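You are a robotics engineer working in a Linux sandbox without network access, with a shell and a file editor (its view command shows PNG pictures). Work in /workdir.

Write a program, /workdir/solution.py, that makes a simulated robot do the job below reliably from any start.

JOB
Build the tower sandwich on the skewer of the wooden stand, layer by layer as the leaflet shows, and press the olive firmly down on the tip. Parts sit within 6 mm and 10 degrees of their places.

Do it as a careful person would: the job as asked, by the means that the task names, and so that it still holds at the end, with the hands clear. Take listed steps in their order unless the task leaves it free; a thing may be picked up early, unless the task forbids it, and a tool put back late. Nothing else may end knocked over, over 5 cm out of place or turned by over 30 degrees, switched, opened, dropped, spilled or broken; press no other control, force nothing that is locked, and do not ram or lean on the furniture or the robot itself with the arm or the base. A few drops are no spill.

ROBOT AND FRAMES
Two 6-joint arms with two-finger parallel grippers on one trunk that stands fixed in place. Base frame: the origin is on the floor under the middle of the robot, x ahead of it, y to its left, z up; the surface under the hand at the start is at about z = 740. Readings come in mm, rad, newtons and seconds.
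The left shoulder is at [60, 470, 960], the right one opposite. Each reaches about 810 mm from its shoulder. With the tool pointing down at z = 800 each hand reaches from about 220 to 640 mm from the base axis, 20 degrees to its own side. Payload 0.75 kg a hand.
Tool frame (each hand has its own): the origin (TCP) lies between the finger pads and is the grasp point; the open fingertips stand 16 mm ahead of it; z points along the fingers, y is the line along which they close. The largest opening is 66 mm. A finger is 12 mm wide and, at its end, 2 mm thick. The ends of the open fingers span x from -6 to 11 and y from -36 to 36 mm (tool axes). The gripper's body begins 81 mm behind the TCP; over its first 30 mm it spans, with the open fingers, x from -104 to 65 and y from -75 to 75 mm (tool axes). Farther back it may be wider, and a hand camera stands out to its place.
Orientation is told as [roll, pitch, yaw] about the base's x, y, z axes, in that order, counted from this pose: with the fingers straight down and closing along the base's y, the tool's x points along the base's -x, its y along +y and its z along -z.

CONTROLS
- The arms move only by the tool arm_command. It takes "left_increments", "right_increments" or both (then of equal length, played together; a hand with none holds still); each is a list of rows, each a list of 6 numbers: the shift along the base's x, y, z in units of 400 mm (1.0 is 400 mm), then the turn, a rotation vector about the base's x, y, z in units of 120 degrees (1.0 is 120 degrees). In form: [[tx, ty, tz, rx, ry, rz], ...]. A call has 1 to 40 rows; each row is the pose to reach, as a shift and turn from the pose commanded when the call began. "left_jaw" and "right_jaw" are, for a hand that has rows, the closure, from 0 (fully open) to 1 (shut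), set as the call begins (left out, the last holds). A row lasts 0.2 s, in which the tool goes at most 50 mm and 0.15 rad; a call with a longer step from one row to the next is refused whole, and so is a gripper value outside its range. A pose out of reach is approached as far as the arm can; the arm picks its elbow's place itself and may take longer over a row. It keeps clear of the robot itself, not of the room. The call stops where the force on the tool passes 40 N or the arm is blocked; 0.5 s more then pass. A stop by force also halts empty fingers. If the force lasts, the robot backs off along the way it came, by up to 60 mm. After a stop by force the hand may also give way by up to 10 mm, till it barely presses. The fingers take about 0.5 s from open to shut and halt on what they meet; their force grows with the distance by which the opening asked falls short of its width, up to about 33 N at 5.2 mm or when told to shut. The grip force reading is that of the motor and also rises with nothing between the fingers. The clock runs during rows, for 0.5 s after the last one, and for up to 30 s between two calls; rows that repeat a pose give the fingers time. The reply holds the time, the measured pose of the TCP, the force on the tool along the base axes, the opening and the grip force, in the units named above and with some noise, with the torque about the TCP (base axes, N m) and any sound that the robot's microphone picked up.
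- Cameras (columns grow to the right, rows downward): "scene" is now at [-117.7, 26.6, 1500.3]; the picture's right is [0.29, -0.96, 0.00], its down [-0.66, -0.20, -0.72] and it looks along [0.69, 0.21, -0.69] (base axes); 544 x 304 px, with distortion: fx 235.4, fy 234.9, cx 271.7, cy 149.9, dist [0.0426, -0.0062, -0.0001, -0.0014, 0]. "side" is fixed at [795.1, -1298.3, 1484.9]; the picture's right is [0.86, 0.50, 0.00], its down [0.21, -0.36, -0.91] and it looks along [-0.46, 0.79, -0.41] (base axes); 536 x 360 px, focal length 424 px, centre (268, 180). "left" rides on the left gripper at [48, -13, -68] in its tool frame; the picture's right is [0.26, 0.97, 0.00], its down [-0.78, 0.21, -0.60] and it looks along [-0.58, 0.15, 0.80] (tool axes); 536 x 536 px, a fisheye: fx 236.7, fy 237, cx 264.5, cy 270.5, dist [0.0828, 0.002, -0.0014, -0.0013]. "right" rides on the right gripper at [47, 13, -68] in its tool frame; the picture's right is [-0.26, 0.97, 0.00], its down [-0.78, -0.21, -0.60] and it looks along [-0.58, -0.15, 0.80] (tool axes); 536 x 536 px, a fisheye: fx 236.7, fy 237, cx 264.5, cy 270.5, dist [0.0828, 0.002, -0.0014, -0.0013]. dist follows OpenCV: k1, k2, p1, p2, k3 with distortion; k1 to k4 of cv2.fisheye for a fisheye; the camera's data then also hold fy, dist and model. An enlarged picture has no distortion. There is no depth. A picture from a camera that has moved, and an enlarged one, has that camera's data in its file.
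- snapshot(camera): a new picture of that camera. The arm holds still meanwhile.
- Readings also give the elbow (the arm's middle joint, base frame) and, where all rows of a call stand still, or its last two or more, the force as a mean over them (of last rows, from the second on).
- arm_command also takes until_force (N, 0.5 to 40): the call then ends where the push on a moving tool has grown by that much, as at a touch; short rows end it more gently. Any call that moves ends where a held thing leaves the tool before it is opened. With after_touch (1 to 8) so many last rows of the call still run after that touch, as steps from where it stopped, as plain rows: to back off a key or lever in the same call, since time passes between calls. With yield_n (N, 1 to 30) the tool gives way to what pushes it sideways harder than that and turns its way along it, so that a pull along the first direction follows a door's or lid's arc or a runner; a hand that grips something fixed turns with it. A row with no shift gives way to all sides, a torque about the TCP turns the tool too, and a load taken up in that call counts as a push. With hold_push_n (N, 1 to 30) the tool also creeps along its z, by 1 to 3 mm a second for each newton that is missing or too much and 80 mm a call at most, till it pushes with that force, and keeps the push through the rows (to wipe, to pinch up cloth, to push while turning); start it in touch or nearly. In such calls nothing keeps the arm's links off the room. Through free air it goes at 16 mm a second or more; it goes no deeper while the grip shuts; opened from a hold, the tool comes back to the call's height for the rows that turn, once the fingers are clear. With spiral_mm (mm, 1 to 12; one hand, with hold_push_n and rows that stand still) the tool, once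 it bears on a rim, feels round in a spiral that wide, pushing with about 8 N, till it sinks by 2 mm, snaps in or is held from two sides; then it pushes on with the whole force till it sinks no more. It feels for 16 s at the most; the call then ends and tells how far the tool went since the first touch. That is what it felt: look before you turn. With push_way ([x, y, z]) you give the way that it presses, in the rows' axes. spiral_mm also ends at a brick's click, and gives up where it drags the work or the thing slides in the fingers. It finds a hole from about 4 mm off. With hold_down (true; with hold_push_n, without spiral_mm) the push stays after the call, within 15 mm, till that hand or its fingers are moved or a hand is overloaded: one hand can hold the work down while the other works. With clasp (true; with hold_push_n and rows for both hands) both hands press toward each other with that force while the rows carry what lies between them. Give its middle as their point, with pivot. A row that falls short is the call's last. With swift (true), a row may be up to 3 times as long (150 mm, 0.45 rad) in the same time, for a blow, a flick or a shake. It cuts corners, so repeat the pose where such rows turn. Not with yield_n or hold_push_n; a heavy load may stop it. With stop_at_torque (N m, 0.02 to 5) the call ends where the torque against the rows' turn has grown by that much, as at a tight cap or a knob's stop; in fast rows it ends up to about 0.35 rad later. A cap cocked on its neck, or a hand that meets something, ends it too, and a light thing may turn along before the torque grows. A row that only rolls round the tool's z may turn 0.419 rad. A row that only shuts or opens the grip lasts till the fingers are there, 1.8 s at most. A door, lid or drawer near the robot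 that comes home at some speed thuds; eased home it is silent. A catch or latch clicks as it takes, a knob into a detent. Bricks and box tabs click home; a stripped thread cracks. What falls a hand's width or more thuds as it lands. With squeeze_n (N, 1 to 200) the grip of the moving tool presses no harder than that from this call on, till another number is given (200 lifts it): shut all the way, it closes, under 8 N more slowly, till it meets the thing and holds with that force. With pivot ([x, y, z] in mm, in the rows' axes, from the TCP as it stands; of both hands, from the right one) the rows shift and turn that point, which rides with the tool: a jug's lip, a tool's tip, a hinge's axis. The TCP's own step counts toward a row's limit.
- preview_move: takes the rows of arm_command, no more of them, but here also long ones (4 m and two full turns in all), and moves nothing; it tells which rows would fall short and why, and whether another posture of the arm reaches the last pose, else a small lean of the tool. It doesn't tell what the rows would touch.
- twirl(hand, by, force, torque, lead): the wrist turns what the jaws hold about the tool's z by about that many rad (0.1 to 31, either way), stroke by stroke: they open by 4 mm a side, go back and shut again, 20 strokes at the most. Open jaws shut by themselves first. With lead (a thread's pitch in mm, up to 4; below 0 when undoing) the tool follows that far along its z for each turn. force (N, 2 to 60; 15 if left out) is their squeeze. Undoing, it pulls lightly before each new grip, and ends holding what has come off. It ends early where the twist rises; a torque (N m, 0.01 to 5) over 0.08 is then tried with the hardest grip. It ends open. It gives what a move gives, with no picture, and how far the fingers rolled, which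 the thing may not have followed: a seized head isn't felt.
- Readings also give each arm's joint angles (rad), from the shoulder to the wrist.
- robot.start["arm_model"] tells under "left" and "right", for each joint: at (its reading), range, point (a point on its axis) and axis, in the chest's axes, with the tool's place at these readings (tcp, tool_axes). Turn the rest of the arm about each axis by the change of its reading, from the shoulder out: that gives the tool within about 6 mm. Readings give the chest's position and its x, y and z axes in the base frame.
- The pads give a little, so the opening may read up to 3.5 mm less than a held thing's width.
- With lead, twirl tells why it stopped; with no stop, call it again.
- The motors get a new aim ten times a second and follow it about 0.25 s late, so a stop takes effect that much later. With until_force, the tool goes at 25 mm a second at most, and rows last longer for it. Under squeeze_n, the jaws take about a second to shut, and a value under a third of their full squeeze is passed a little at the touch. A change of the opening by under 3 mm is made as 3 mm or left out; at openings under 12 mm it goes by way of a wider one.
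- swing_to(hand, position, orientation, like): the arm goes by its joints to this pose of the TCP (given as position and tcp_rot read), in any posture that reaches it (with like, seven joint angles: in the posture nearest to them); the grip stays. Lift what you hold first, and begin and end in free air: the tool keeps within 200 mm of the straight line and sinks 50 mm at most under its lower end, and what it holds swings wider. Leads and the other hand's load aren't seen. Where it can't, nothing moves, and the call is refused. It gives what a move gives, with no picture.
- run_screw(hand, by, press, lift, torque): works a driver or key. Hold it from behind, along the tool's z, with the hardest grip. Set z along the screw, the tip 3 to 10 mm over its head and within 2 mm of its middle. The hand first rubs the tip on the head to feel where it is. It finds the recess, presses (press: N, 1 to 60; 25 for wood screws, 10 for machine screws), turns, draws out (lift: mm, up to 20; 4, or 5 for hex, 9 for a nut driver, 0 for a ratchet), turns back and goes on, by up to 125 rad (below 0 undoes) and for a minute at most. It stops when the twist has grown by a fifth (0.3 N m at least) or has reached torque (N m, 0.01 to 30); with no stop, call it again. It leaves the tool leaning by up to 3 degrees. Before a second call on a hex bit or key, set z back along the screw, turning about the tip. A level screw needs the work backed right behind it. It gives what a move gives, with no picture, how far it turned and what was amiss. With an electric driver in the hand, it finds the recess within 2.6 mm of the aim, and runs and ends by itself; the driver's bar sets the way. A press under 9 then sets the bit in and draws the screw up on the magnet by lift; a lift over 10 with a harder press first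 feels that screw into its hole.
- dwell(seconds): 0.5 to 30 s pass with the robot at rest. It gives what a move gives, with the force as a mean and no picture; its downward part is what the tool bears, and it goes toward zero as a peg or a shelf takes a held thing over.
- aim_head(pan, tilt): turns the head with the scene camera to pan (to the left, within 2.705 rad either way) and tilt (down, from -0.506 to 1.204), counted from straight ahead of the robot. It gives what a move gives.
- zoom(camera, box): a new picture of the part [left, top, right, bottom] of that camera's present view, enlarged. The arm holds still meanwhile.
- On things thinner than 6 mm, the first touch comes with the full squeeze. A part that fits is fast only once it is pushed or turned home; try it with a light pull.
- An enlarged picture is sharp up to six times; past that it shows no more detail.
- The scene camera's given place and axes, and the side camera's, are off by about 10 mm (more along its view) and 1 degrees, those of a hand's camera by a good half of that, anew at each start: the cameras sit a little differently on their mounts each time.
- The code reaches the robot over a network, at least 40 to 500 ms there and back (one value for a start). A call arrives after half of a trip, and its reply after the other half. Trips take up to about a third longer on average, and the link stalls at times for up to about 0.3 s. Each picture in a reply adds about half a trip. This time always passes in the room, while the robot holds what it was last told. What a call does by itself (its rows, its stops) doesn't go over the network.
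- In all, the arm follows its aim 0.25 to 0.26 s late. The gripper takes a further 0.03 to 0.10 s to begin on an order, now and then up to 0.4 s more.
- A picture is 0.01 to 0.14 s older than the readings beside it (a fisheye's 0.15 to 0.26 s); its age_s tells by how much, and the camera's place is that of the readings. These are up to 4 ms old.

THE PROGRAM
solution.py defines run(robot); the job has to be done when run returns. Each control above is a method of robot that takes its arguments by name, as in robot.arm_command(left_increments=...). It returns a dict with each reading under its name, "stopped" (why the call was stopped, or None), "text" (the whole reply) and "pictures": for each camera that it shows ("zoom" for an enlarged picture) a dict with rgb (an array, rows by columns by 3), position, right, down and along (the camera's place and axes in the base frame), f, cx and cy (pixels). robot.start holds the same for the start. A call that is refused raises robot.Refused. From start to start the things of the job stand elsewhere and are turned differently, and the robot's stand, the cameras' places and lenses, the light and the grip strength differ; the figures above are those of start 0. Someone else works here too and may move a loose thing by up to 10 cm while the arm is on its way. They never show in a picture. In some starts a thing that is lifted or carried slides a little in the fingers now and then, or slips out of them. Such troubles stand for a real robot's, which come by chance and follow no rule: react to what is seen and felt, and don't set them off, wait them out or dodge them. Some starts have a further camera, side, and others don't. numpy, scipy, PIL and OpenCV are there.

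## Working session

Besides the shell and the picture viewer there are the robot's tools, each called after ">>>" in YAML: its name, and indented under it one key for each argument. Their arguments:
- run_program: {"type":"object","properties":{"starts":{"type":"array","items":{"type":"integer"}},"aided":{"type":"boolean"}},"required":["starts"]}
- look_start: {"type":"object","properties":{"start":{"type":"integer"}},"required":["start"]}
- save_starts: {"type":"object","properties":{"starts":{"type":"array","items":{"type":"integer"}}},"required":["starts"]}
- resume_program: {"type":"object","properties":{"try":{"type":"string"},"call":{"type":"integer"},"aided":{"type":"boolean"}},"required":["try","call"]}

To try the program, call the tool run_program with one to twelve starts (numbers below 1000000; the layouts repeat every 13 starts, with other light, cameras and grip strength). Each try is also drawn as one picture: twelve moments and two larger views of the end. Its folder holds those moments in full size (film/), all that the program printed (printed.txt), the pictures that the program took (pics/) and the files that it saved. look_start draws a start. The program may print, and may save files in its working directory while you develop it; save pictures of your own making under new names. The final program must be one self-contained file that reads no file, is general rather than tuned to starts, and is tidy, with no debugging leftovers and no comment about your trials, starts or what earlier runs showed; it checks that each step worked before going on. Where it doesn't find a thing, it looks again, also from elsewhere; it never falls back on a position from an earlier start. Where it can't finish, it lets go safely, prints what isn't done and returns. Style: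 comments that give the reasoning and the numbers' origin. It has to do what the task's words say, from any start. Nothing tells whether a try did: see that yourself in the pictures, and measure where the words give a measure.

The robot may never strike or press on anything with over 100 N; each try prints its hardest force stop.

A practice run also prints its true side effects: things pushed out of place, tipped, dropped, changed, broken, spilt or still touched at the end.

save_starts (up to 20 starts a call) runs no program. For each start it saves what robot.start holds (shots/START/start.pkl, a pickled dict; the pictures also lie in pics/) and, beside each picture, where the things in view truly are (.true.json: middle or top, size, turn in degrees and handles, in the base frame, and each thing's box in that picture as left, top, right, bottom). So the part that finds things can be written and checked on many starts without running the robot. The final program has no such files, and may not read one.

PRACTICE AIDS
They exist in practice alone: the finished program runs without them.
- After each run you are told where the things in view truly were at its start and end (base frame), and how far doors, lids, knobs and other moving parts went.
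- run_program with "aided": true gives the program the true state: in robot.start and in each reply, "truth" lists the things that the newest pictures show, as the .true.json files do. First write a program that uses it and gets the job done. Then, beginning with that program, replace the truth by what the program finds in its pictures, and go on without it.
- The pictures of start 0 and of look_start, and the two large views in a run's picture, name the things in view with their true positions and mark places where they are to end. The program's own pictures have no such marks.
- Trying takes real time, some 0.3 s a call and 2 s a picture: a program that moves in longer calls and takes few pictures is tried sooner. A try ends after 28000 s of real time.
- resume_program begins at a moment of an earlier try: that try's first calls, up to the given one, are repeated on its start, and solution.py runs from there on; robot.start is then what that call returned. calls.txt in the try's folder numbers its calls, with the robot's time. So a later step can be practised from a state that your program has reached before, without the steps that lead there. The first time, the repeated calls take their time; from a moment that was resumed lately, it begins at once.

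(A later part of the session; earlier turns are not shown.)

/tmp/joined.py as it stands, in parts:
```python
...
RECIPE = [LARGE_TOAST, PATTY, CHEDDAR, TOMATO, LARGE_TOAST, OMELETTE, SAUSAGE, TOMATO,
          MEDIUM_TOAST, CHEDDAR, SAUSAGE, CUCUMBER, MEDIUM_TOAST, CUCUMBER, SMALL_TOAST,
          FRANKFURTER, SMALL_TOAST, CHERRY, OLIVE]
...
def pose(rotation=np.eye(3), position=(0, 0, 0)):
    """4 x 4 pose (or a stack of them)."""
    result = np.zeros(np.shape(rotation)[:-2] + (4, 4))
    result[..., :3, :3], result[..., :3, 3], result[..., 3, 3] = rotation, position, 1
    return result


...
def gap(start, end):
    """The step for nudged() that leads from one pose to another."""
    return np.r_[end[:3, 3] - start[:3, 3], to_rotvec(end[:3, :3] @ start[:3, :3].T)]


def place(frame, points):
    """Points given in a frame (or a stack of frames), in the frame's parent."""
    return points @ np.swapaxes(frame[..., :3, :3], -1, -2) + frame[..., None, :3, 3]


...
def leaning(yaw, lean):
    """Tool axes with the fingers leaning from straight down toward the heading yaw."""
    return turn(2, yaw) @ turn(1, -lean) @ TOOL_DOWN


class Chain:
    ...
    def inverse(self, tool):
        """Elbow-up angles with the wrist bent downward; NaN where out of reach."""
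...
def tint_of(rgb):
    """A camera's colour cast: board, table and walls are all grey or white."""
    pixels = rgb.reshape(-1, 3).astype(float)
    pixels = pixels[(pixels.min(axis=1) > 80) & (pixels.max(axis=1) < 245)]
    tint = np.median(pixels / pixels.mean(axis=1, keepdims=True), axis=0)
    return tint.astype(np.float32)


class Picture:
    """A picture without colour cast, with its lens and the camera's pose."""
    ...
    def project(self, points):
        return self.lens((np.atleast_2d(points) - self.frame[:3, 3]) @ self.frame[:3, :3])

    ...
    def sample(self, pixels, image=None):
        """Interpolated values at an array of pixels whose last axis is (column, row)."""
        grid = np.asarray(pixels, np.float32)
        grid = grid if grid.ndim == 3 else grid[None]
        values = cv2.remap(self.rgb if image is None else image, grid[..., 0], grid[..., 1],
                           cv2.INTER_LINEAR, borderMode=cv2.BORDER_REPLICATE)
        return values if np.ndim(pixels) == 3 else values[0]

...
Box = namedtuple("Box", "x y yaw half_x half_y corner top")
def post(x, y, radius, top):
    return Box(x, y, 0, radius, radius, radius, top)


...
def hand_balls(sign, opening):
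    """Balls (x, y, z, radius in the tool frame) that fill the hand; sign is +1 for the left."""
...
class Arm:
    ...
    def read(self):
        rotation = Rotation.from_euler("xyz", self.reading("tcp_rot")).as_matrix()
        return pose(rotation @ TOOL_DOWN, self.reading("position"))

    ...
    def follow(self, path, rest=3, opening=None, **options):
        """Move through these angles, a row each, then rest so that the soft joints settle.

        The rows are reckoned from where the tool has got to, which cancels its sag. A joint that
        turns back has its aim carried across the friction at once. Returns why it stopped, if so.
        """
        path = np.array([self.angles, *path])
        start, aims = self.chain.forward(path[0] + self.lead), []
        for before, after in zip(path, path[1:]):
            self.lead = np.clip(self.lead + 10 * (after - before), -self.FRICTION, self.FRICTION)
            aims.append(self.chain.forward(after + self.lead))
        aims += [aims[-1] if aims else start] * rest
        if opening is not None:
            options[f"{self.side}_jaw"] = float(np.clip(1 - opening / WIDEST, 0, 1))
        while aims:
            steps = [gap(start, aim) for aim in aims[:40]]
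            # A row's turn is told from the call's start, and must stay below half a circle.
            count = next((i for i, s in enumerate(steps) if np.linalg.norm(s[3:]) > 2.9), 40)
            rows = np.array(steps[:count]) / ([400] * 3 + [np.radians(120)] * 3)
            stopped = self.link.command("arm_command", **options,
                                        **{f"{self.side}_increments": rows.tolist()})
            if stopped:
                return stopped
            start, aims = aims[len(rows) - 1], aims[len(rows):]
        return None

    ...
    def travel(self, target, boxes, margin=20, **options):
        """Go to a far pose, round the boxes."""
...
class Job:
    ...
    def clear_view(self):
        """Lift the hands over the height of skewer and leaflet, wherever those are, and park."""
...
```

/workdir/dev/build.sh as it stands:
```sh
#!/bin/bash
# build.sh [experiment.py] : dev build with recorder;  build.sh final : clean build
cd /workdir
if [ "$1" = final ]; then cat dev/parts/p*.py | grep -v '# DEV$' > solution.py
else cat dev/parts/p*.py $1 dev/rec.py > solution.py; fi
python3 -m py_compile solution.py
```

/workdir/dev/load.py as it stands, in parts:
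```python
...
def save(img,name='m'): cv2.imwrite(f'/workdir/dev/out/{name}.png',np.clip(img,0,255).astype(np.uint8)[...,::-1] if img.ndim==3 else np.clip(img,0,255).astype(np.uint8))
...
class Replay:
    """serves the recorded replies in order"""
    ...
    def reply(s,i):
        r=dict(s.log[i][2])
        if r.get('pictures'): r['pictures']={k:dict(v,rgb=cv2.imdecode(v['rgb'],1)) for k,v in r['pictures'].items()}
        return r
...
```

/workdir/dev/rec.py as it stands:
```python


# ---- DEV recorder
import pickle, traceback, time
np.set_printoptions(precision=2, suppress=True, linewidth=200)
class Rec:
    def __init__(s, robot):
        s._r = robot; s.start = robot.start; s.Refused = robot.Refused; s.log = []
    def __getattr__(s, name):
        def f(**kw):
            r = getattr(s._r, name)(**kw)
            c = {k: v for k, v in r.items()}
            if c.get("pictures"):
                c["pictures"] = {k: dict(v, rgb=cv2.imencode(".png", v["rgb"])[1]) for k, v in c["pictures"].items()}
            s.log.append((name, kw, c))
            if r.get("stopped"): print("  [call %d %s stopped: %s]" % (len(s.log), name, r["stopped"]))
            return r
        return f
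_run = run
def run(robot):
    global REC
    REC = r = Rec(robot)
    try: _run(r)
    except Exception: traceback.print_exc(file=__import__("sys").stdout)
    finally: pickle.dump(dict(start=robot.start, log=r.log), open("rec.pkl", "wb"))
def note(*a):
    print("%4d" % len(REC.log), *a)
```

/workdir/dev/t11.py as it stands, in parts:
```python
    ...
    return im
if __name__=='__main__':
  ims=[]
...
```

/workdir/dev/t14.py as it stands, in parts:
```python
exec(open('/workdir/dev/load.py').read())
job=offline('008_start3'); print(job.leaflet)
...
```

>>> run_program:
  starts: [3]

```text
start 3: the program ran to its end; ended at 587 s after 337 calls; force stops 0; side effects: none; picture: runs/009_start3/film.png
truly, at the start (base frame, mm): wooden skewer stand middle [450.0, 90.0, 874.0], turned -90.0 degrees; large toast square middle [577.0, 337.0, 758.0], turned 77.0 degrees; chicken patty middle [538.0, 217.0, 758.0], turned 110.0 degrees; cheddar square middle [417.0, -122.0, 756.0], turned 20.0 degrees; tomato round middle [627.0, -171.0, 754.0], turned 88.0 degrees; large toast square middle [507.0, 513.0, 758.0], turned -66.0 degrees; omelette square middle [392.0, 294.0, 757.0], turned 59.0 degrees; sausage round middle [454.0, -263.0, 757.0], turned -123.0 degrees; tomato round middle [554.0, -218.0, 756.0], turned 115.0 degrees; medium toast square middle [306.0, 376.0, 758.0], turned -171.0 degrees; cheddar square middle [542.0, -80.0, 756.0], turned 158.0 degrees; sausage round middle [322.0, -225.0, 757.0], turned 102.0 degrees; cucumber round middle [374.0, -305.0, 756.0], turned 81.0 degrees; medium toast square middle [475.0, 351.0, 758.0], turned -28.0 degrees; cucumber round middle [387.0, -240.0, 756.0], turned -82.0 degrees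; small toast square middle [336.0, 115.0, 758.0], turned 12.0 degrees
truly, at the end (base frame, mm): wooden skewer stand middle [450.0, 90.0, 874.0], turned -90.0 degrees; large toast square middle [451.0, 91.0, 822.0], turned -93.0 degrees; chicken patty middle [449.0, 90.0, 791.0], turned 108.0 degrees; cheddar square middle [449.0, 90.0, 802.0], turned -3.0 degrees; tomato round middle [627.0, -171.0, 754.0], turned 88.0 degrees; large toast square middle [451.0, 90.0, 778.0], turned -3.0 degrees; omelette square middle [450.0, 90.0, 833.0], turned 177.0 degrees; sausage round middle [454.0, -263.0, 757.0], turned -123.0 degrees; tomato round middle [450.0, 91.0, 811.0], turned -148.0 degrees; medium toast square middle [306.0, 376.0, 758.0], turned -171.0 degrees; cheddar square middle [542.0, -80.0, 756.0], turned 158.0 degrees; sausage round middle [322.0, -225.0, 757.0], turned 102.0 degrees; cucumber round middle [374.0, -305.0, 756.0], turned 81.0 degrees; medium toast square middle [475.0, 351.0, 758.0], turned -28.0 degrees; cucumber round middle [387.0, -240.0, 756.0], turned -82.0 degrees; small toast square middle [336.0, 115.0, 758.0], turned 12.0 degrees
66] [-0.04 -0.03  0.09] [ 0. -0.  1.] 0.44
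 204   at grip [-0.19  0.14 -0.6   0.04  0.28  0.1 ]
 208   heading -105 cost 0.1 width 43.0 force 2.8
 216   level 8 [-0.94 -0.08 -2.56]
 218   level 3 [-0.67  0.15 -0.19]
 221   level -12 [ 0.91 -0.27 -6.41]
 228   down [-0.23  0.12 -0.7 ] [-11.3, -13.4, 3.8]
 241 table [448.38  92.74] 87.5 15 []
 241 LAYER 5 large toast at (574, 340, 758) tilt 0.00 left lean -0.7 cost 0.8 heading -103
 243   locate [575.11 339.94 758.15] [1.08 0.24 0.14] [ 0. -0.  1.] 0.52
 245   locate [575.11 339.91 758.19] [-0.01 -0.03  0.05] [ 0. -0.  1.] 0.53
 247   at grip [-1.36  0.28 -1.59  0.15  0.29 -0.08]
 251   heading 87 cost 0.4 width 47.5 force 3.6
 259   level 8 [-0.22 -0.84  1.78]
 261   level 3 [0.46 0.46 3.2 ]
 264   level -12 [-1.16  0.13  0.38]
 270   down [0.61 0.61 0.35] [-12.8, 7.9, 5.8]
 283 table [448.52  92.77] 87.5 14 []
 283 LAYER 6 omelette at (390, 296, 758) tilt 0.00 left lean -0.75 cost 0.3 heading 59
 285   locate [389.81 296.03 757.53] [ 0.24 -0.01  0.02] [-0. -0.  1.] 0.43
 287   locate [389.81 296.   757.59] [-0.   -0.03  0.06] [ 0. -0.  1.] 0.47
 289   at grip [ 1.34  0.13  2.19 -0.   -0.43  0.27]
 293   heading 177 cost 0.1 width 42.0 force 3.6
 301   level 8 [ 0.01 -0.77  1.13]
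 303   level 3 [0.4  0.53 1.36]
 306   level -12 [-0.27 -0.45 -0.18]
 312   down [-0.33  0.31  0.2 ] [-0.9, 0.2, 4.0]
 326 table [448.52  92.75] 87.5 13 []
 326 LAYER 7 sausage at (322, -223, 757) tilt 0.00 right lean -0.75 cost 0.3 heading 169
 329   locate [ 321.9  -222.7   756.74] [-0.21  0.12 -0.25] [-0.  0.  1.] 0.62
 331   locate [ 321.87 -222.65  756.5 ] [-0.02  0.05 -0.24] [-0.  0.  1.] 0.57
 333   at grip [ 22.5  -22.33  57.94   2.11  -0.84   2.67]
 337   heading -180 cost inf width 0.0 force 19.3
 337   can't sight 1
 337   can't sight -1
Traceback (most recent call last):
  File "solution.py", line 1501, in run
    try: _run(r)
         ~~~~^^^
  File "solution.py", line 1477, in run
    for i in range(18): job.add_layer()
                        ~~~~~~~~~~~~~^^
  File "solution.py", line 1405, in add_layer
    self.thread(grip.arm, self.take(piece, grip))
    ~~~~~~~~~~~^^^^^^^^^^^^^^^^^^^^^^^^^^^^^^^^^^
  File "solution.py", line 1456, in thread
    arm.travel(tool_at(skewer, TIP_Z + 22), self.boxes())
    ~~~~~~~~~~^^^^^^^^^^^^^^^^^^^^^^^^^^^^^^^^^^^^^^^^^^^
  File "solution.py", line 814, in travel
    raise Trouble(f"the {self.side} arm can't reach that pose")
<run_path>.Trouble: the right arm can't reach that pose
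```

```bash
cd /workdir && head -60 runs/009_start3/printed.txt | cut -c1-150 | sed -n 5,50p; python3 - <<'EOF'
exec(open('/workdir/dev/load.py').read())
rp=Replay('009_start3')
for i in (327,329,331,332):
    n,kw,r=rp.log[i]; print(i+1,n,len(kw.get('right_increments',[])),np.array(kw['right_increments'][-1])*400 if n=='arm_command' else '',r['text'][:330].replace('\n',' | ')); print('   ',r['right_position'],r['right_joint angles'])
EOF
```

```text
  63 [ -4.35   1.03   2.02  29.38 -11.24  25.2   -0.4    2.31  15.3    7.24   0.12  -2.21  -1.24  -2.38  -7.8   12.08  11.24]
  70 table [448.38  92.89] 87.5 19 []
  70 LAYER 1 large toast at (503, 516, 758) tilt 0.00 left lean -0.75 cost 0.3 heading 115
  72   locate [504.07 515.35 757.98] [ 0.6  -0.53 -0.03] [-0.  0.  1.] 0.36
  74   locate [503.98 515.51 757.99] [-0.1   0.16  0.01] [-0.  0.  1.] 0.49
  76   at grip [ 1.29  0.01  0.74  0.06 -0.43  0.19]
  80   heading 177 cost 0.1 width 47.5 force 3.7
  88   level 8 [ 0.57 -1.36  0.79]
  90   level 3 [0.96 0.14 0.21]
  93   level -12 [ 0.38  0.65 -0.44]
 100   down [ 0.57 -0.08  0.37] [-6.8, 8.0, 4.4]
 114 table [448.39  92.89] 87.5 18 []
 114 LAYER 2 chicken patty at (535, 220, 758) tilt 0.00 left lean -0.7 cost 0.4 heading 91
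 116   locate [536.2  220.46 758.58] [0.75 0.54 0.08] [ 0. -0.  1.] 0.39
 118   locate [536.25 220.44 758.57] [ 0.05 -0.02 -0.01] [ 0. -0.  1.] 0.39
 120   at grip [-0.02 -1.18  1.11  0.06 -0.    0.01]
 124   heading 87 cost 0.5 width 52.0 force 3.6
 131   level 8 [-1.39 -0.85  4.85]
 133   level 3 [-0.05  0.13  0.88]
 136   level -12 [ 0.72 -0.4  -1.44]
 143   down [-1.1   0.69  0.07] [-11.0, 7.2, 5.1]
 156 table [448.37  92.89] 87.5 17 []
 156 LAYER 3 cheddar at (416, -119, 756) tilt 0.00 left lean -0.66 cost 7.4 heading 99
 158   locate [ 417.08 -119.29  756.15] [ 0.89 -0.55 -0.33] [-0.  0.  1.] 0.52
 160   locate [ 416.99 -119.38  755.98] [-0.09 -0.1  -0.17] [-0.  0.  1.] 0.63
 162   at grip [ 0.45  0.04  0.5   0.19  0.18 -0.12]
 166   heading 87 cost 1.8 width 37.8 force 2.9
 173   level 8 [0.57 0.8  1.7 ]
 175   level 3 [-0.29  1.28 -1.08]
 178   level -12 [0.13 0.75 1.96]
 185   down [-0.89  0.28 -0.31] [-9.6, 7.9, 5.4]
 198 table [448.39  92.76] 87.5 16 []
 198 LAYER 4 tomato at (554, -214, 756) tilt 0.00 right lean -0.75 cost 0.3 heading 158
 200   locate [ 553.68 -214.62  756.57] [ 0.05 -0.15  0.08] [ 0. -0.  1.] 0.41
 202   locate [ 553.64 -214.66  756.66] [-0.04 -0.03  0.09] [ 0. -0.  1.] 0.44
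 204   at grip [-0.19  0.14 -0.6   0.04  0.28  0.1 ]
 208   heading -105 cost 0.1 width 43.0 force 2.8
 216   level 8 [-0.94 -0.08 -2.56]
 218   level 3 [-0.67  0.15 -0.19]
 221   level -12 [ 0.91 -0.27 -6.41]
 228   down [-0.23  0.12 -0.7 ] [-11.3, -13.4, 3.8]
 241 table [448.38  92.74] 87.5 15 []
 241 LAYER 5 large toast at (574, 340, 758) tilt 0.00 left lean -0.7 cost 0.8 heading -103
 243   locate [575.11 339.94 758.15] [1.08 0.24 0.14] [ 0. -0.  1.] 0.52
 245   locate [575.11 339.91 758.19] [-0.01 -0.03  0.05] [ 0. -0.  1.] 0.53
 247   at grip [-1.36  0.28 -1.59  0.15  0.29 -0.08]
328 arm_command 5 [-23.38  18.05 -20.59 -13.83   6.34  35.16] clock: 575.7 | left_position: [304.9, 516.2, 1137.5] | left_tcp_rot: [0.014, -0.29, 0.009] | left_force: [2.5, 0.4, -1.5] | left_moment: [0.1, -0.14, -0.01] | left_width: 63.0 | left_gripper_force: 0.1 | left_joint angles: [-0.223, -0.517, 0.0, 1.822, 0.047, 1.552, -0.208] | left_elbow: [-33.7, 449.1, 1250.1] | right_position: [339.6, -238.7, 829
    [339.6, -238.7, 829.3] [1.077, 0.312, 0.0, 2.274, -1.218, 0.819, -0.754]
330 arm_command 7 [-21.09  23.72 -43.62  -6.22   1.36 -12.67] clock: 577.0 | left_position: [304.8, 516.2, 1137.7] | left_tcp_rot: [0.014, -0.29, 0.009] | left_force: [3.7, 0.0, -0.9] | left_moment: [0.06, -0.13, -0.02] | left_width: 63.0 | left_gripper_force: 0.0 | left_joint angles: [-0.223, -0.518, 0.0, 1.822, 0.047, 1.552, -0.208] | left_elbow: [-33.7, 449.1, 1250.1] | right_position: [339.5, -239.1, 82
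    [339.5, -239.1, 827.9] [1.079, 0.318, 0.0, 2.274, -1.22, 0.819, -0.754]
332 arm_command 8 [-23.    21.87 -54.73  -6.57   2.41  -8.15] clock: 578.3 | left_position: [304.7, 516.2, 1137.8] | left_tcp_rot: [0.014, -0.29, 0.009] | left_force: [3.1, 0.1, -0.7] | left_moment: [0.1, -0.16, -0.03] | left_width: 63.0 | left_gripper_force: 0.1 | left_joint angles: [-0.223, -0.518, 0.0, 1.822, 0.047, 1.552, -0.208] | left_elbow: [-33.7, 449.1, 1250.1] | right_position: [339.4, -239.2, 827
    [339.4, -239.2, 827.7] [1.079, 0.318, 0.0, 2.274, -1.222, 0.819, -0.754]
333 arm_command 8 [-22.93  21.97 -58.57  -6.55   2.42  -8.49] clock: 579.2 | left_position: [304.7, 516.2, 1137.9] | left_tcp_rot: [0.014, -0.29, 0.009] | left_force: [3.1, 0.9, -0.5] | left_moment: [0.07, -0.11, 0.01] | left_width: 63.0 | left_gripper_force: 0.0 | left_joint angles: [-0.223, -0.518, 0.0, 1.822, 0.047, 1.552, -0.208] | left_elbow: [-33.7, 449.1, 1250.1] | right_position: [339.3, -239.3, 827
    [339.3, -239.3, 827.6] [1.079, 0.318, 0.0, 2.274, -1.222, 0.819, -0.754]
```

```bash
cd /workdir && cat > dev/shots.py <<'EOF'
exec(open('/workdir/dev/load.py').read())
def shots(run):
    rp=Replay(run); S=pickle.load(open(f'/workdir/runs/{run}/shots.pkl','rb')); tints={k:tint_of(v['rgb']) for k,v in rp.start['pictures'].items()}
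    for s in S:
        P=Picture(rp.reply(s['call']-1)['pictures']['zoom'],tints[s['side']]); P.frame=s['cam']; s['P']=P
        s['kind']=[k for k in RECIPE if k.name==s['kind']][0]
    return S
def circle(frame,r,z,n=48):
    a=np.linspace(0,2*np.pi,n,endpoint=False); return place(frame,np.c_[r*np.cos(a),r*np.sin(a),np.full(n,z)])
def poly(im,px,c): cv2.polylines(im,[(px*16).astype(np.int32)],True,c,1,cv2.LINE_8,4)
def sheet(ims,cols,size,name='m'):
    ims=[cv2.resize(np.asarray(i,np.float32),(size,size),interpolation=cv2.INTER_AREA) for i in ims]
    ims+=[ims[0]*0]*(-len(ims)%cols)
    save(np.vstack([np.hstack(ims[i:i+cols]) for i in range(0,len(ims),cols)]),name)
if __name__=='__main__':
    S=shots(sys.argv[1]); ims=[]
    for s in S:
        if s['what'] in sys.argv[2].split(','):
            im=s['P'].rgb.copy(); f=s['tool']@s['held']
            if s['what'] not in('sight','after'): poly(im,s['P'].project(circle(f,4,s['kind'].height/2-1.2)),(0,255,0))
            ims.append(im)
    sheet(ims,int(sys.argv[3]),int(sys.argv[4]))
EOF
python3 dev/shots.py 009_start3 "closed,level 8,level 3,level -12,down,after" 6 235
```

```text
(no output)
```

View /workdir/dev/out/m.png

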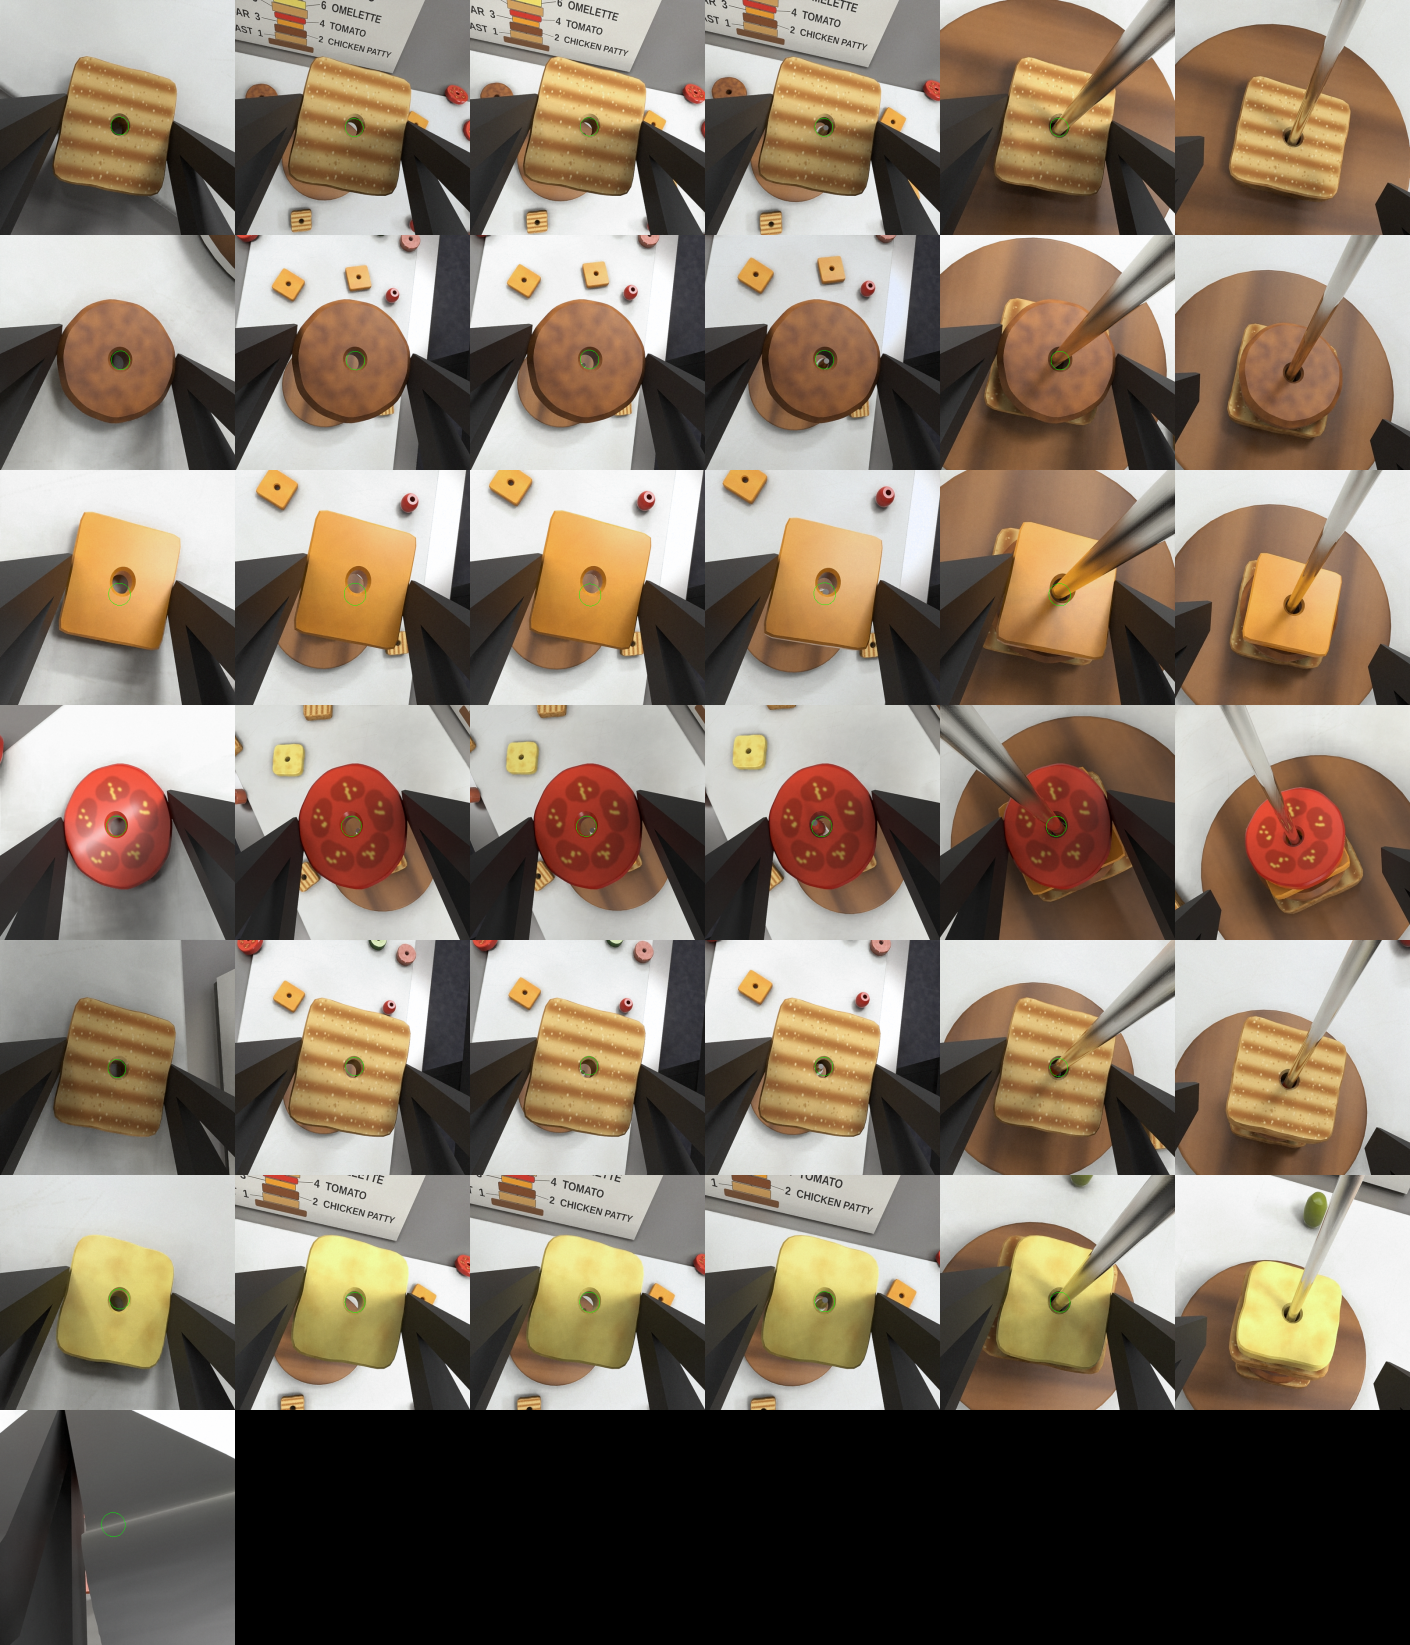

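```bash
cd /workdir && python3 - <<'EOF'
exec(open('/workdir/dev/load.py').read())
rp=Replay('009_start3')
for i in (326,327,329):
    n,kw,r=rp.log[i]; print(i+1,n,len(kw.get('right_increments',[])),r['text'][330:].replace('\n',' | '))
print([ (i+1) for i,(n,kw,r) in enumerate(rp.log) if n=='arm_command' and 'short' in r['text']])
print(r.keys())
EOF
```

```text
327 arm_command 34 1.4] | right_tcp_rot: [-0.04, 0.773, 2.786] | right_force: [1.1, 2.0, 4.7] | right_moment: [-0.21, -0.14, -0.26] | right_width: 57.0 | right_gripper_force: 0.1 | right_joint angles: [1.066, 0.307, 0.0, 2.271, -1.206, 0.822, -0.754] | right_elbow: [131.1, -341.0, 1228.0] | right joints allow a turn about the tool's z of: [3.665, -2.269] | chest position: [-0.1, 0.0, 960.1] | chest axes: [[1.0, 0.0, 0.0], [0.0, 1.0, 0.0], [0.0, 0.0, 1.0]] | head pan, tilt: [0.0, 0.892]
328 arm_command 5 .3] | right_tcp_rot: [-0.03, 0.775, 2.817] | right_force: [1.0, 0.4, 5.6] | right_moment: [-0.14, -0.14, -0.15] | right_width: 57.0 | right_gripper_force: 0.1 | right_joint angles: [1.077, 0.312, 0.0, 2.274, -1.218, 0.819, -0.754] | right_elbow: [130.9, -339.2, 1227.0] | right hand out of reach, approached as far as the arm can: row 1 (row 1: the arm would meet the robot's body; short by 14.0 mm and 0.087 rad) | right joints allow a turn about the tool's z of: [3.84, 0.0] | chest position: [-0.1, 0.0, 960.1] | chest axes: [[1.0, 0.0, 0.0], [0.0, 1.0, 0.0], [0.0, 0.0, 1.0]] | head pan, tilt: [0.0, 0.892]
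330 arm_command 7 7.9] | right_tcp_rot: [-0.021, 0.775, 2.824] | right_force: [0.2, 0.4, 5.1] | right_moment: [-0.23, -0.17, -0.22] | right_width: 57.0 | right_gripper_force: 0.0 | right_joint angles: [1.079, 0.318, 0.0, 2.274, -1.22, 0.819, -0.754] | right_elbow: [131.0, -338.0, 1226.1] | right hand out of reach, approached as far as the arm can: row 1 (row 1: the arm would meet the robot's body; short by 12.0 mm and 0.017 rad) | right joints allow a turn about the tool's z of: [3.665, 0.0] | chest position: [-0.1, 0.0, 960.1] | chest axes: [[1.0, 0.0, 0.0], [0.0, 1.0, 0.0], [0.0, 0.0, 1.0]] | head pan, tilt: [0.0, 0.892]
[36, 328, 330, 332, 333]
dict_keys(['stopped', 'text', 'clock', 'left_position', 'left_tcp_rot', 'left_force', 'left_moment', 'left_width', 'left_gripper_force', 'left_joint angles', 'left_elbow', 'right_position', 'right_tcp_rot', 'right_force', 'right_moment', 'right_width', 'right_gripper_force', 'right_joint angles', 'right_elbow', 'right hand out of reach, approached as far as the arm can', "right joints allow a turn about the tool's z of", 'chest position', 'chest axes', 'head pan, tilt', 'pictures'])
```

```bash
cd /workdir && python3 - <<'EOF'
exec(open('/workdir/dev/load.py').read())
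rp=Replay('009_start3')
n,kw,r=rp.log[35]; print(r['text'][r['text'].find('hand out'):][:300], r['left_position'], r['left_tcp_rot'], r['left_joint angles'])
EOF
cat > dev/e8.py <<'EOF'

import re
def run(robot):
    job=Job(robot); job.clear_view(); arm=job.arms[1]
    far=[Box(600, 100, 0, 300, 700, 0, 800), post(450,90,60,1020), Box(760,190,0,130,260,0,1060)]
    for name,rot in (('down0',leaning(0,0)),('neg160',leaning(np.radians(160),-0.7)),('neg-100',leaning(np.radians(-100),-0.7))):
        arm.travel(pose(rot,(430,-200,930)),far)
        start=arm.read
        for y in (0,-120,-240,-380):
            for z in (760,830,900):
                xs=np.arange(440,100,-10)
                P=[pose(rot,(440,(y-200)/2,930)),pose(rot,(440,y,z))]+[pose(rot,(x,y,z)) for x in xs]
                rows=np.array([gap(start,p) for p in P])/([400]*3+[np.radians(120)]*3)
                r=robot.preview_move(right_increments=rows.tolist())
                t=r['text']; m=re.search(r'row (\d+)',t)
                k=int(m.group(1)) if m else None
                print(name,y,z,k,P[k-1][:3,3] if k else '', arm.chain.inverse(P[k-1]) if k else '', re.findall(r'row \d+: ([^;]*)',t)[:1] or t[:200])
    print(t)
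EOF
dev/build.sh dev/e8.py
```

```text
hand out of reach, approached as far as the arm can: row 27 (row 27: the arm is stretched; short by 6.0 mm and 0.105 rad)
right_position: [296.0, -519.7, 1126.8]
right_tcp_rot: [0.023, -0.312, 0.0]
right_force: [1.8, 0.0, 0.3]
right_moment: [-0.01, 0.01, 0.01]
right_width: 66.0
right_gripper_force:  [346.6, -58.8, 930.5] [-0.154, -0.326, -1.902] [0.96, 1.11, 0.0, 0.199, 0.358, 1.754, -0.888]
```

>>> run_program:
  starts: [3]

```text
start 3: the program ran to its end; ended at 46 s after 46 calls; force stops 0; side effects: none; picture: runs/010_start3/film.png
truly, at the start (base frame, mm): wooden skewer stand middle [450.0, 90.0, 874.0], turned -90.0 degrees; large toast square middle [577.0, 337.0, 758.0], turned 77.0 degrees; chicken patty middle [538.0, 217.0, 758.0], turned 110.0 degrees; cheddar square middle [417.0, -122.0, 756.0], turned 20.0 degrees; tomato round middle [627.0, -171.0, 754.0], turned 88.0 degrees; large toast square middle [507.0, 513.0, 758.0], turned -66.0 degrees; omelette square middle [392.0, 294.0, 757.0], turned 59.0 degrees; sausage round middle [454.0, -263.0, 757.0], turned -123.0 degrees; tomato round middle [554.0, -218.0, 756.0], turned 115.0 degrees; medium toast square middle [306.0, 376.0, 758.0], turned -171.0 degrees; cheddar square middle [542.0, -80.0, 756.0], turned 158.0 degrees; sausage round middle [322.0, -225.0, 757.0], turned 102.0 degrees; cucumber round middle [374.0, -305.0, 756.0], turned 81.0 degrees; medium toast square middle [475.0, 351.0, 758.0], turned -28.0 degrees; cucumber round middle [387.0, -240.0, 756.0], turned -82.0 degrees; small toast square middle [336.0, 115.0, 758.0], turned 12.0 degrees
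truly, at the end (base frame, mm): wooden skewer stand middle [450.0, 90.0, 874.0], turned -90.0 degrees; large toast square middle [577.0, 337.0, 758.0], turned 77.0 degrees; chicken patty middle [538.0, 217.0, 758.0], turned 110.0 degrees; cheddar square middle [417.0, -122.0, 756.0], turned 20.0 degrees; tomato round middle [627.0, -171.0, 754.0], turned 88.0 degrees; large toast square middle [507.0, 513.0, 758.0], turned -66.0 degrees; omelette square middle [392.0, 294.0, 757.0], turned 59.0 degrees; sausage round middle [454.0, -263.0, 757.0], turned -123.0 degrees; tomato round middle [554.0, -218.0, 756.0], turned 115.0 degrees; medium toast square middle [306.0, 376.0, 758.0], turned -171.0 degrees; cheddar square middle [542.0, -80.0, 756.0], turned 158.0 degrees; sausage round middle [322.0, -225.0, 757.0], turned 102.0 degrees; cucumber round middle [374.0, -305.0, 756.0], turned 81.0 degrees; medium toast square middle [475.0, 351.0, 758.0], turned -28.0 degrees; cucumber round middle [387.0, -240.0, 756.0], turned -82.0 degrees; small toast square middle [336.0, 115.0, 758.0], turned 12.0 degrees
1.11 -0.66  1.38 -0.98] ["the arm would meet the robot's body"]
neg160 0 900 None   every row is in reach
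neg160 -120 760 14 [ 330. -120.  760.] [ 1.21  0.67  1.59 -0.95  0.91 -0.88] ["the arm would meet the robot's body"]
neg160 -120 830 30 [ 170. -120.  830.] [ 1.6   0.91  1.72 -0.71  1.17 -0.77] ["the arm would meet the robot's body"]
neg160 -120 900 None   every row is in reach
neg160 -240 760 14 [ 330. -240.  760.] [ 1.07  0.86  2.05 -1.27  0.73 -0.59] ["the arm would meet the robot's body"]
neg160 -240 830 30 [ 170. -240.  830.] [ 1.61  1.16  2.2  -0.78  1.01 -0.59] ["the arm would meet the robot's body"]
neg160 -240 900 None   every row is in reach
neg160 -380 760 14 [ 330. -380.  760.] [ 0.73  0.97  2.45 -1.96  0.66 -0.13] ["the arm would meet the robot's body"]
neg160 -380 830 23 [ 240. -380.  830.] [ 1.16  1.44  2.65 -1.23  0.75 -0.54] ["the arm would meet the robot's body"]
neg160 -380 900 29 [ 180. -380.  900.] [ 1.58  1.87  2.6  -0.7   1.22 -0.84] ["the arm would meet the robot's body"]
neg-100 0 760 21 [260.   0. 760.] [1.09 0.74 1.75 2.09 0.22 0.81] ["the arm would meet the robot's body"]
neg-100 0 830 27 [200.   0. 830.] [1.24 0.98 1.85 1.58 0.1  1.44] ["the arm would meet the robot's body"]
neg-100 0 900 32 [150.   0. 900.] [1.38 1.18 1.86 0.07 0.19 3.06] ['joint 6 at its end (1 is at the shoulder)']
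neg-100 -120 760 21 [ 260. -120.  760.] [0.9  0.89 2.15 2.34 0.44 0.35] ["the arm would meet the robot's body"]
neg-100 -120 830 27 [ 200. -120.  830.] [1.09 1.21 2.28 2.29 0.26 0.6 ] ["the arm would meet the robot's body"]
neg-100 -120 900 35 [ 120. -120.  900.] [ 1.4   1.52  2.31 -0.05  0.08 -3.08] ['joint 6 at its end (1 is at the shoulder)']
neg-100 -240 760 21 [ 260. -240.  760.] [0.53 0.96 2.43 2.17 0.64 0.13] ["the arm would meet the robot's body"]
neg-100 -240 830 27 [ 200. -240.  830.] [0.72 1.42 2.61 2.01 0.46 0.54] ["the arm would meet the robot's body"]
neg-100 -240 900 None   every row is in reach
neg-100 -380 760 21 [ 260. -380.  760.] [-0.2   0.97  2.51  1.51  0.7   0.05] ["the arm would meet the robot's body"]
neg-100 -380 830 24 [ 230. -380.  830.] [-0.24  1.43  2.63  1.11  0.8   0.52] ["the arm would meet the robot's body"]
neg-100 -380 900 29 [ 180. -380.  900.] [-0.36  2.02  2.68  0.75  1.19  1.  ] ["the arm would meet the robot's body"]
right hand would fall short: row 29, 30, 31, 32, 33, 34, 35, 36 (row 29: the arm would meet the robot's body; short by 5.0 mm and 0.0 rad; no clear posture reaches the last pose from here)
```

```bash
cd /workdir && cut -c1-130 runs/010_start3/printed.txt | head -14; python3 - <<'EOF'
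exec(open('/workdir/dev/load.py').read())
import re
rp=Replay('009_start3'); job=Job(rp); arm=job.arms[1]
# where are the hand's balls when the robot refuses?
def show(T,tag):
    B=hand_balls(-1,66); c=place(T,B[:,:3]); i=np.argmin(c[:,0]-B[:,3]); j=np.argmin(c[:,2]-B[:,3]+1000*(c[:,0]-B[:,3]>230))
    print(tag,'rearmost',c[i]-[B[i,3],0,0],'| lowest behind 230',c[j]-[0,0,B[j,3]])
job.link.readings=rp.reply(332); show(arm.read,'009'); print(arm.read)
for l in open('/workdir/runs/010_start3/printed.txt'):
    m=re.match(r'(\S+) (-?\d+) (\d+) \d+ \[ *(\d+)',l)
    if m and 'body' in l:
        rot={'down0':leaning(0,0),'neg160':leaning(np.radians(160),-0.7),'neg-100':leaning(np.radians(-100),-0.7)}[m[1]]
        show(pose(rot,(float(m[4])+5,float(m[2]),float(m[3]))),' '.join(m.groups()))
EOF
```

```text
down0 0 760 2 [440.   0. 760.] [0.89 0.07 0.13 0.   1.5  0.89] ['joint 2 at its end (1 is at the shoulder)']
down0 0 830 29 [180.   0. 830.] [1.32 0.76 1.26 0.   1.08 1.32] ["the arm would meet the robot's body"]
down0 0 900 2 [440.   0. 900.] [0.89  nan  nan  nan  nan  nan] ['the arm is stretched']
down0 -120 760 25 [ 220. -120.  760.] [1.14 0.87 1.76 0.   0.68 1.14] ["the arm would meet the robot's body"]
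down0 -120 830 29 [ 180. -120.  830.] [1.24 1.07 1.8  0.   0.84 1.24] ["the arm would meet the robot's body"]
down0 -120 900 None   every row is in reach
down0 -240 760 25 [ 220. -240.  760.] [0.96 1.07 2.18 0.   0.46 0.96] ["the arm would meet the robot's body"]
down0 -240 830 29 [ 180. -240.  830.] [1.09 1.35 2.22 0.   0.7  1.09] ["the arm would meet the robot's body"]
down0 -240 900 None   every row is in reach
down0 -380 760 25 [ 220. -380.  760.] [0.51 1.23 2.53 0.   0.28 0.51] ["the arm would meet the robot's body"]
down0 -380 830 29 [ 180. -380.  830.] [0.64 1.7  2.59 0.   0.68 0.64] ["the arm would meet the robot's body"]
down0 -380 900 32 [ 150. -380.  900.] [0.78 2.06 2.51 0.   1.12 0.78] ["the arm would meet the robot's body"]
neg160 0 760 14 [330.   0. 760.] [ 1.29  0.39  0.96 -0.77  1.18 -1.13] ["the arm would meet the robot's body"]
neg160 0 830 29 [180.   0. 830.] [ 1.57  0.59  1.11 -0.66  1.38 -0.98] ["the arm would meet the robot's body"]
009 rearmost [ 173.35 -200.85  966.88] | lowest behind 230 [ 198.07 -208.33  822.87]
[[   0.68   -0.3     0.67  339.3 ]
 [  -0.22   -0.95   -0.2  -239.3 ]
 [   0.7    -0.02   -0.71  827.6 ]
 [   0.      0.      0.      1.  ]]
down0 0 830 180 rearmost [119.  13. 912.] | lowest behind 230 [186.5 -34.  814.3]
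down0 -120 760 220 rearmost [ 159. -107.  842.] | lowest behind 230 [ 226.5 -154.   744.3]
down0 -120 830 180 rearmost [ 119. -107.  912.] | lowest behind 230 [ 186.5 -154.   814.3]
down0 -240 760 220 rearmost [ 159. -227.  842.] | lowest behind 230 [ 226.5 -274.   744.3]
down0 -240 830 180 rearmost [ 119. -227.  912.] | lowest behind 230 [ 186.5 -274.   814.3]
down0 -380 760 220 rearmost [ 159. -367.  842.] | lowest behind 230 [ 226.5 -414.   744.3]
down0 -380 830 180 rearmost [ 119. -367.  912.] | lowest behind 230 [ 186.5 -414.   814.3]
down0 -380 900 150 rearmost [  89. -367.  982.] | lowest behind 230 [ 156.5 -414.   884.3]
neg160 0 760 330 rearmost [174.2   37.39 789.21] | lowest behind 230 [197.2   37.39 766.21]
neg160 0 830 180 rearmost [ 24.2   37.39 859.21] | lowest behind 230 [204.45  29.1  816.79]
neg160 -120 760 330 rearmost [174.2  -82.61 789.21] | lowest behind 230 [197.2  -82.61 766.21]
neg160 -120 830 170 rearmost [ 14.2  -82.61 859.21] | lowest behind 230 [194.45 -90.9  816.79]
neg160 -240 760 330 rearmost [ 174.2  -202.61  789.21] | lowest behind 230 [ 197.2  -202.61  766.21]
neg160 -240 830 170 rearmost [  14.2  -202.61  859.21] | lowest behind 230 [ 194.45 -210.9   816.79]
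neg160 -380 760 330 rearmost [ 174.2  -342.61  789.21] | lowest behind 230 [ 197.2  -342.61  766.21]
neg160 -380 830 240 rearmost [  84.2  -342.61  859.21] | lowest behind 230 [ 228.14 -414.57  822.87]
neg160 -380 900 180 rearmost [  24.2  -342.61  929.21] | lowest behind 230 [ 204.45 -350.9   886.79]
neg-100 0 760 260 rearmost [174.62 -48.19 825.37] | lowest behind 230 [229.93   9.01 749.48]
neg-100 0 830 200 rearmost [114.62 -48.19 895.37] | lowest behind 230 [172.96  14.1  816.79]
neg-100 -120 760 260 rearmost [ 174.62 -168.19  825.37] | lowest behind 230 [ 229.93 -110.99  749.48]
neg-100 -120 830 200 rearmost [ 114.62 -168.19  895.37] | lowest behind 230 [ 172.96 -105.9   816.79]
neg-100 -240 760 260 rearmost [ 174.62 -288.19  825.37] | lowest behind 230 [ 229.93 -230.99  749.48]
neg-100 -240 830 200 rearmost [ 114.62 -288.19  895.37] | lowest behind 230 [ 172.96 -225.9   816.79]
neg-100 -380 760 260 rearmost [ 174.62 -428.19  825.37] | lowest behind 230 [ 229.93 -370.99  749.48]
neg-100 -380 830 230 rearmost [ 144.62 -428.19  895.37] | lowest behind 230 [ 202.96 -365.9   816.79]
neg-100 -380 900 180 rearmost [  94.62 -428.19  965.37] | lowest behind 230 [ 152.96 -365.9   886.79]
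```

```bash
cd /workdir && cat > dev/t15.py <<'EOF'
exec(open('/workdir/dev/shots.py').read().split("if __name__")[0])
S=shots('009_start3')[:-2]; ims=[]
for what in ('closed','level 8','level 3','level -12'):
  for s in S:
    if s['what']==what:
        P=s['P']; f=s['tool']@s['held']; u=np.arange(-11,11,0.1); g=np.stack(np.meshgrid(u,u),-1).reshape(-1,2)
        pts=place(f,np.c_[g[:,1],-g[:,0],np.full(len(g),s['kind'].height/2)]); ims.append(P.sample(P.project(pts).reshape(220,220,2)))
ims+=[s['P'].rgb for s in S if s['what']=='sight']
print(len(ims)); sheet(ims,6,220)
EOF
python3 dev/t15.py
```

```text
36
```

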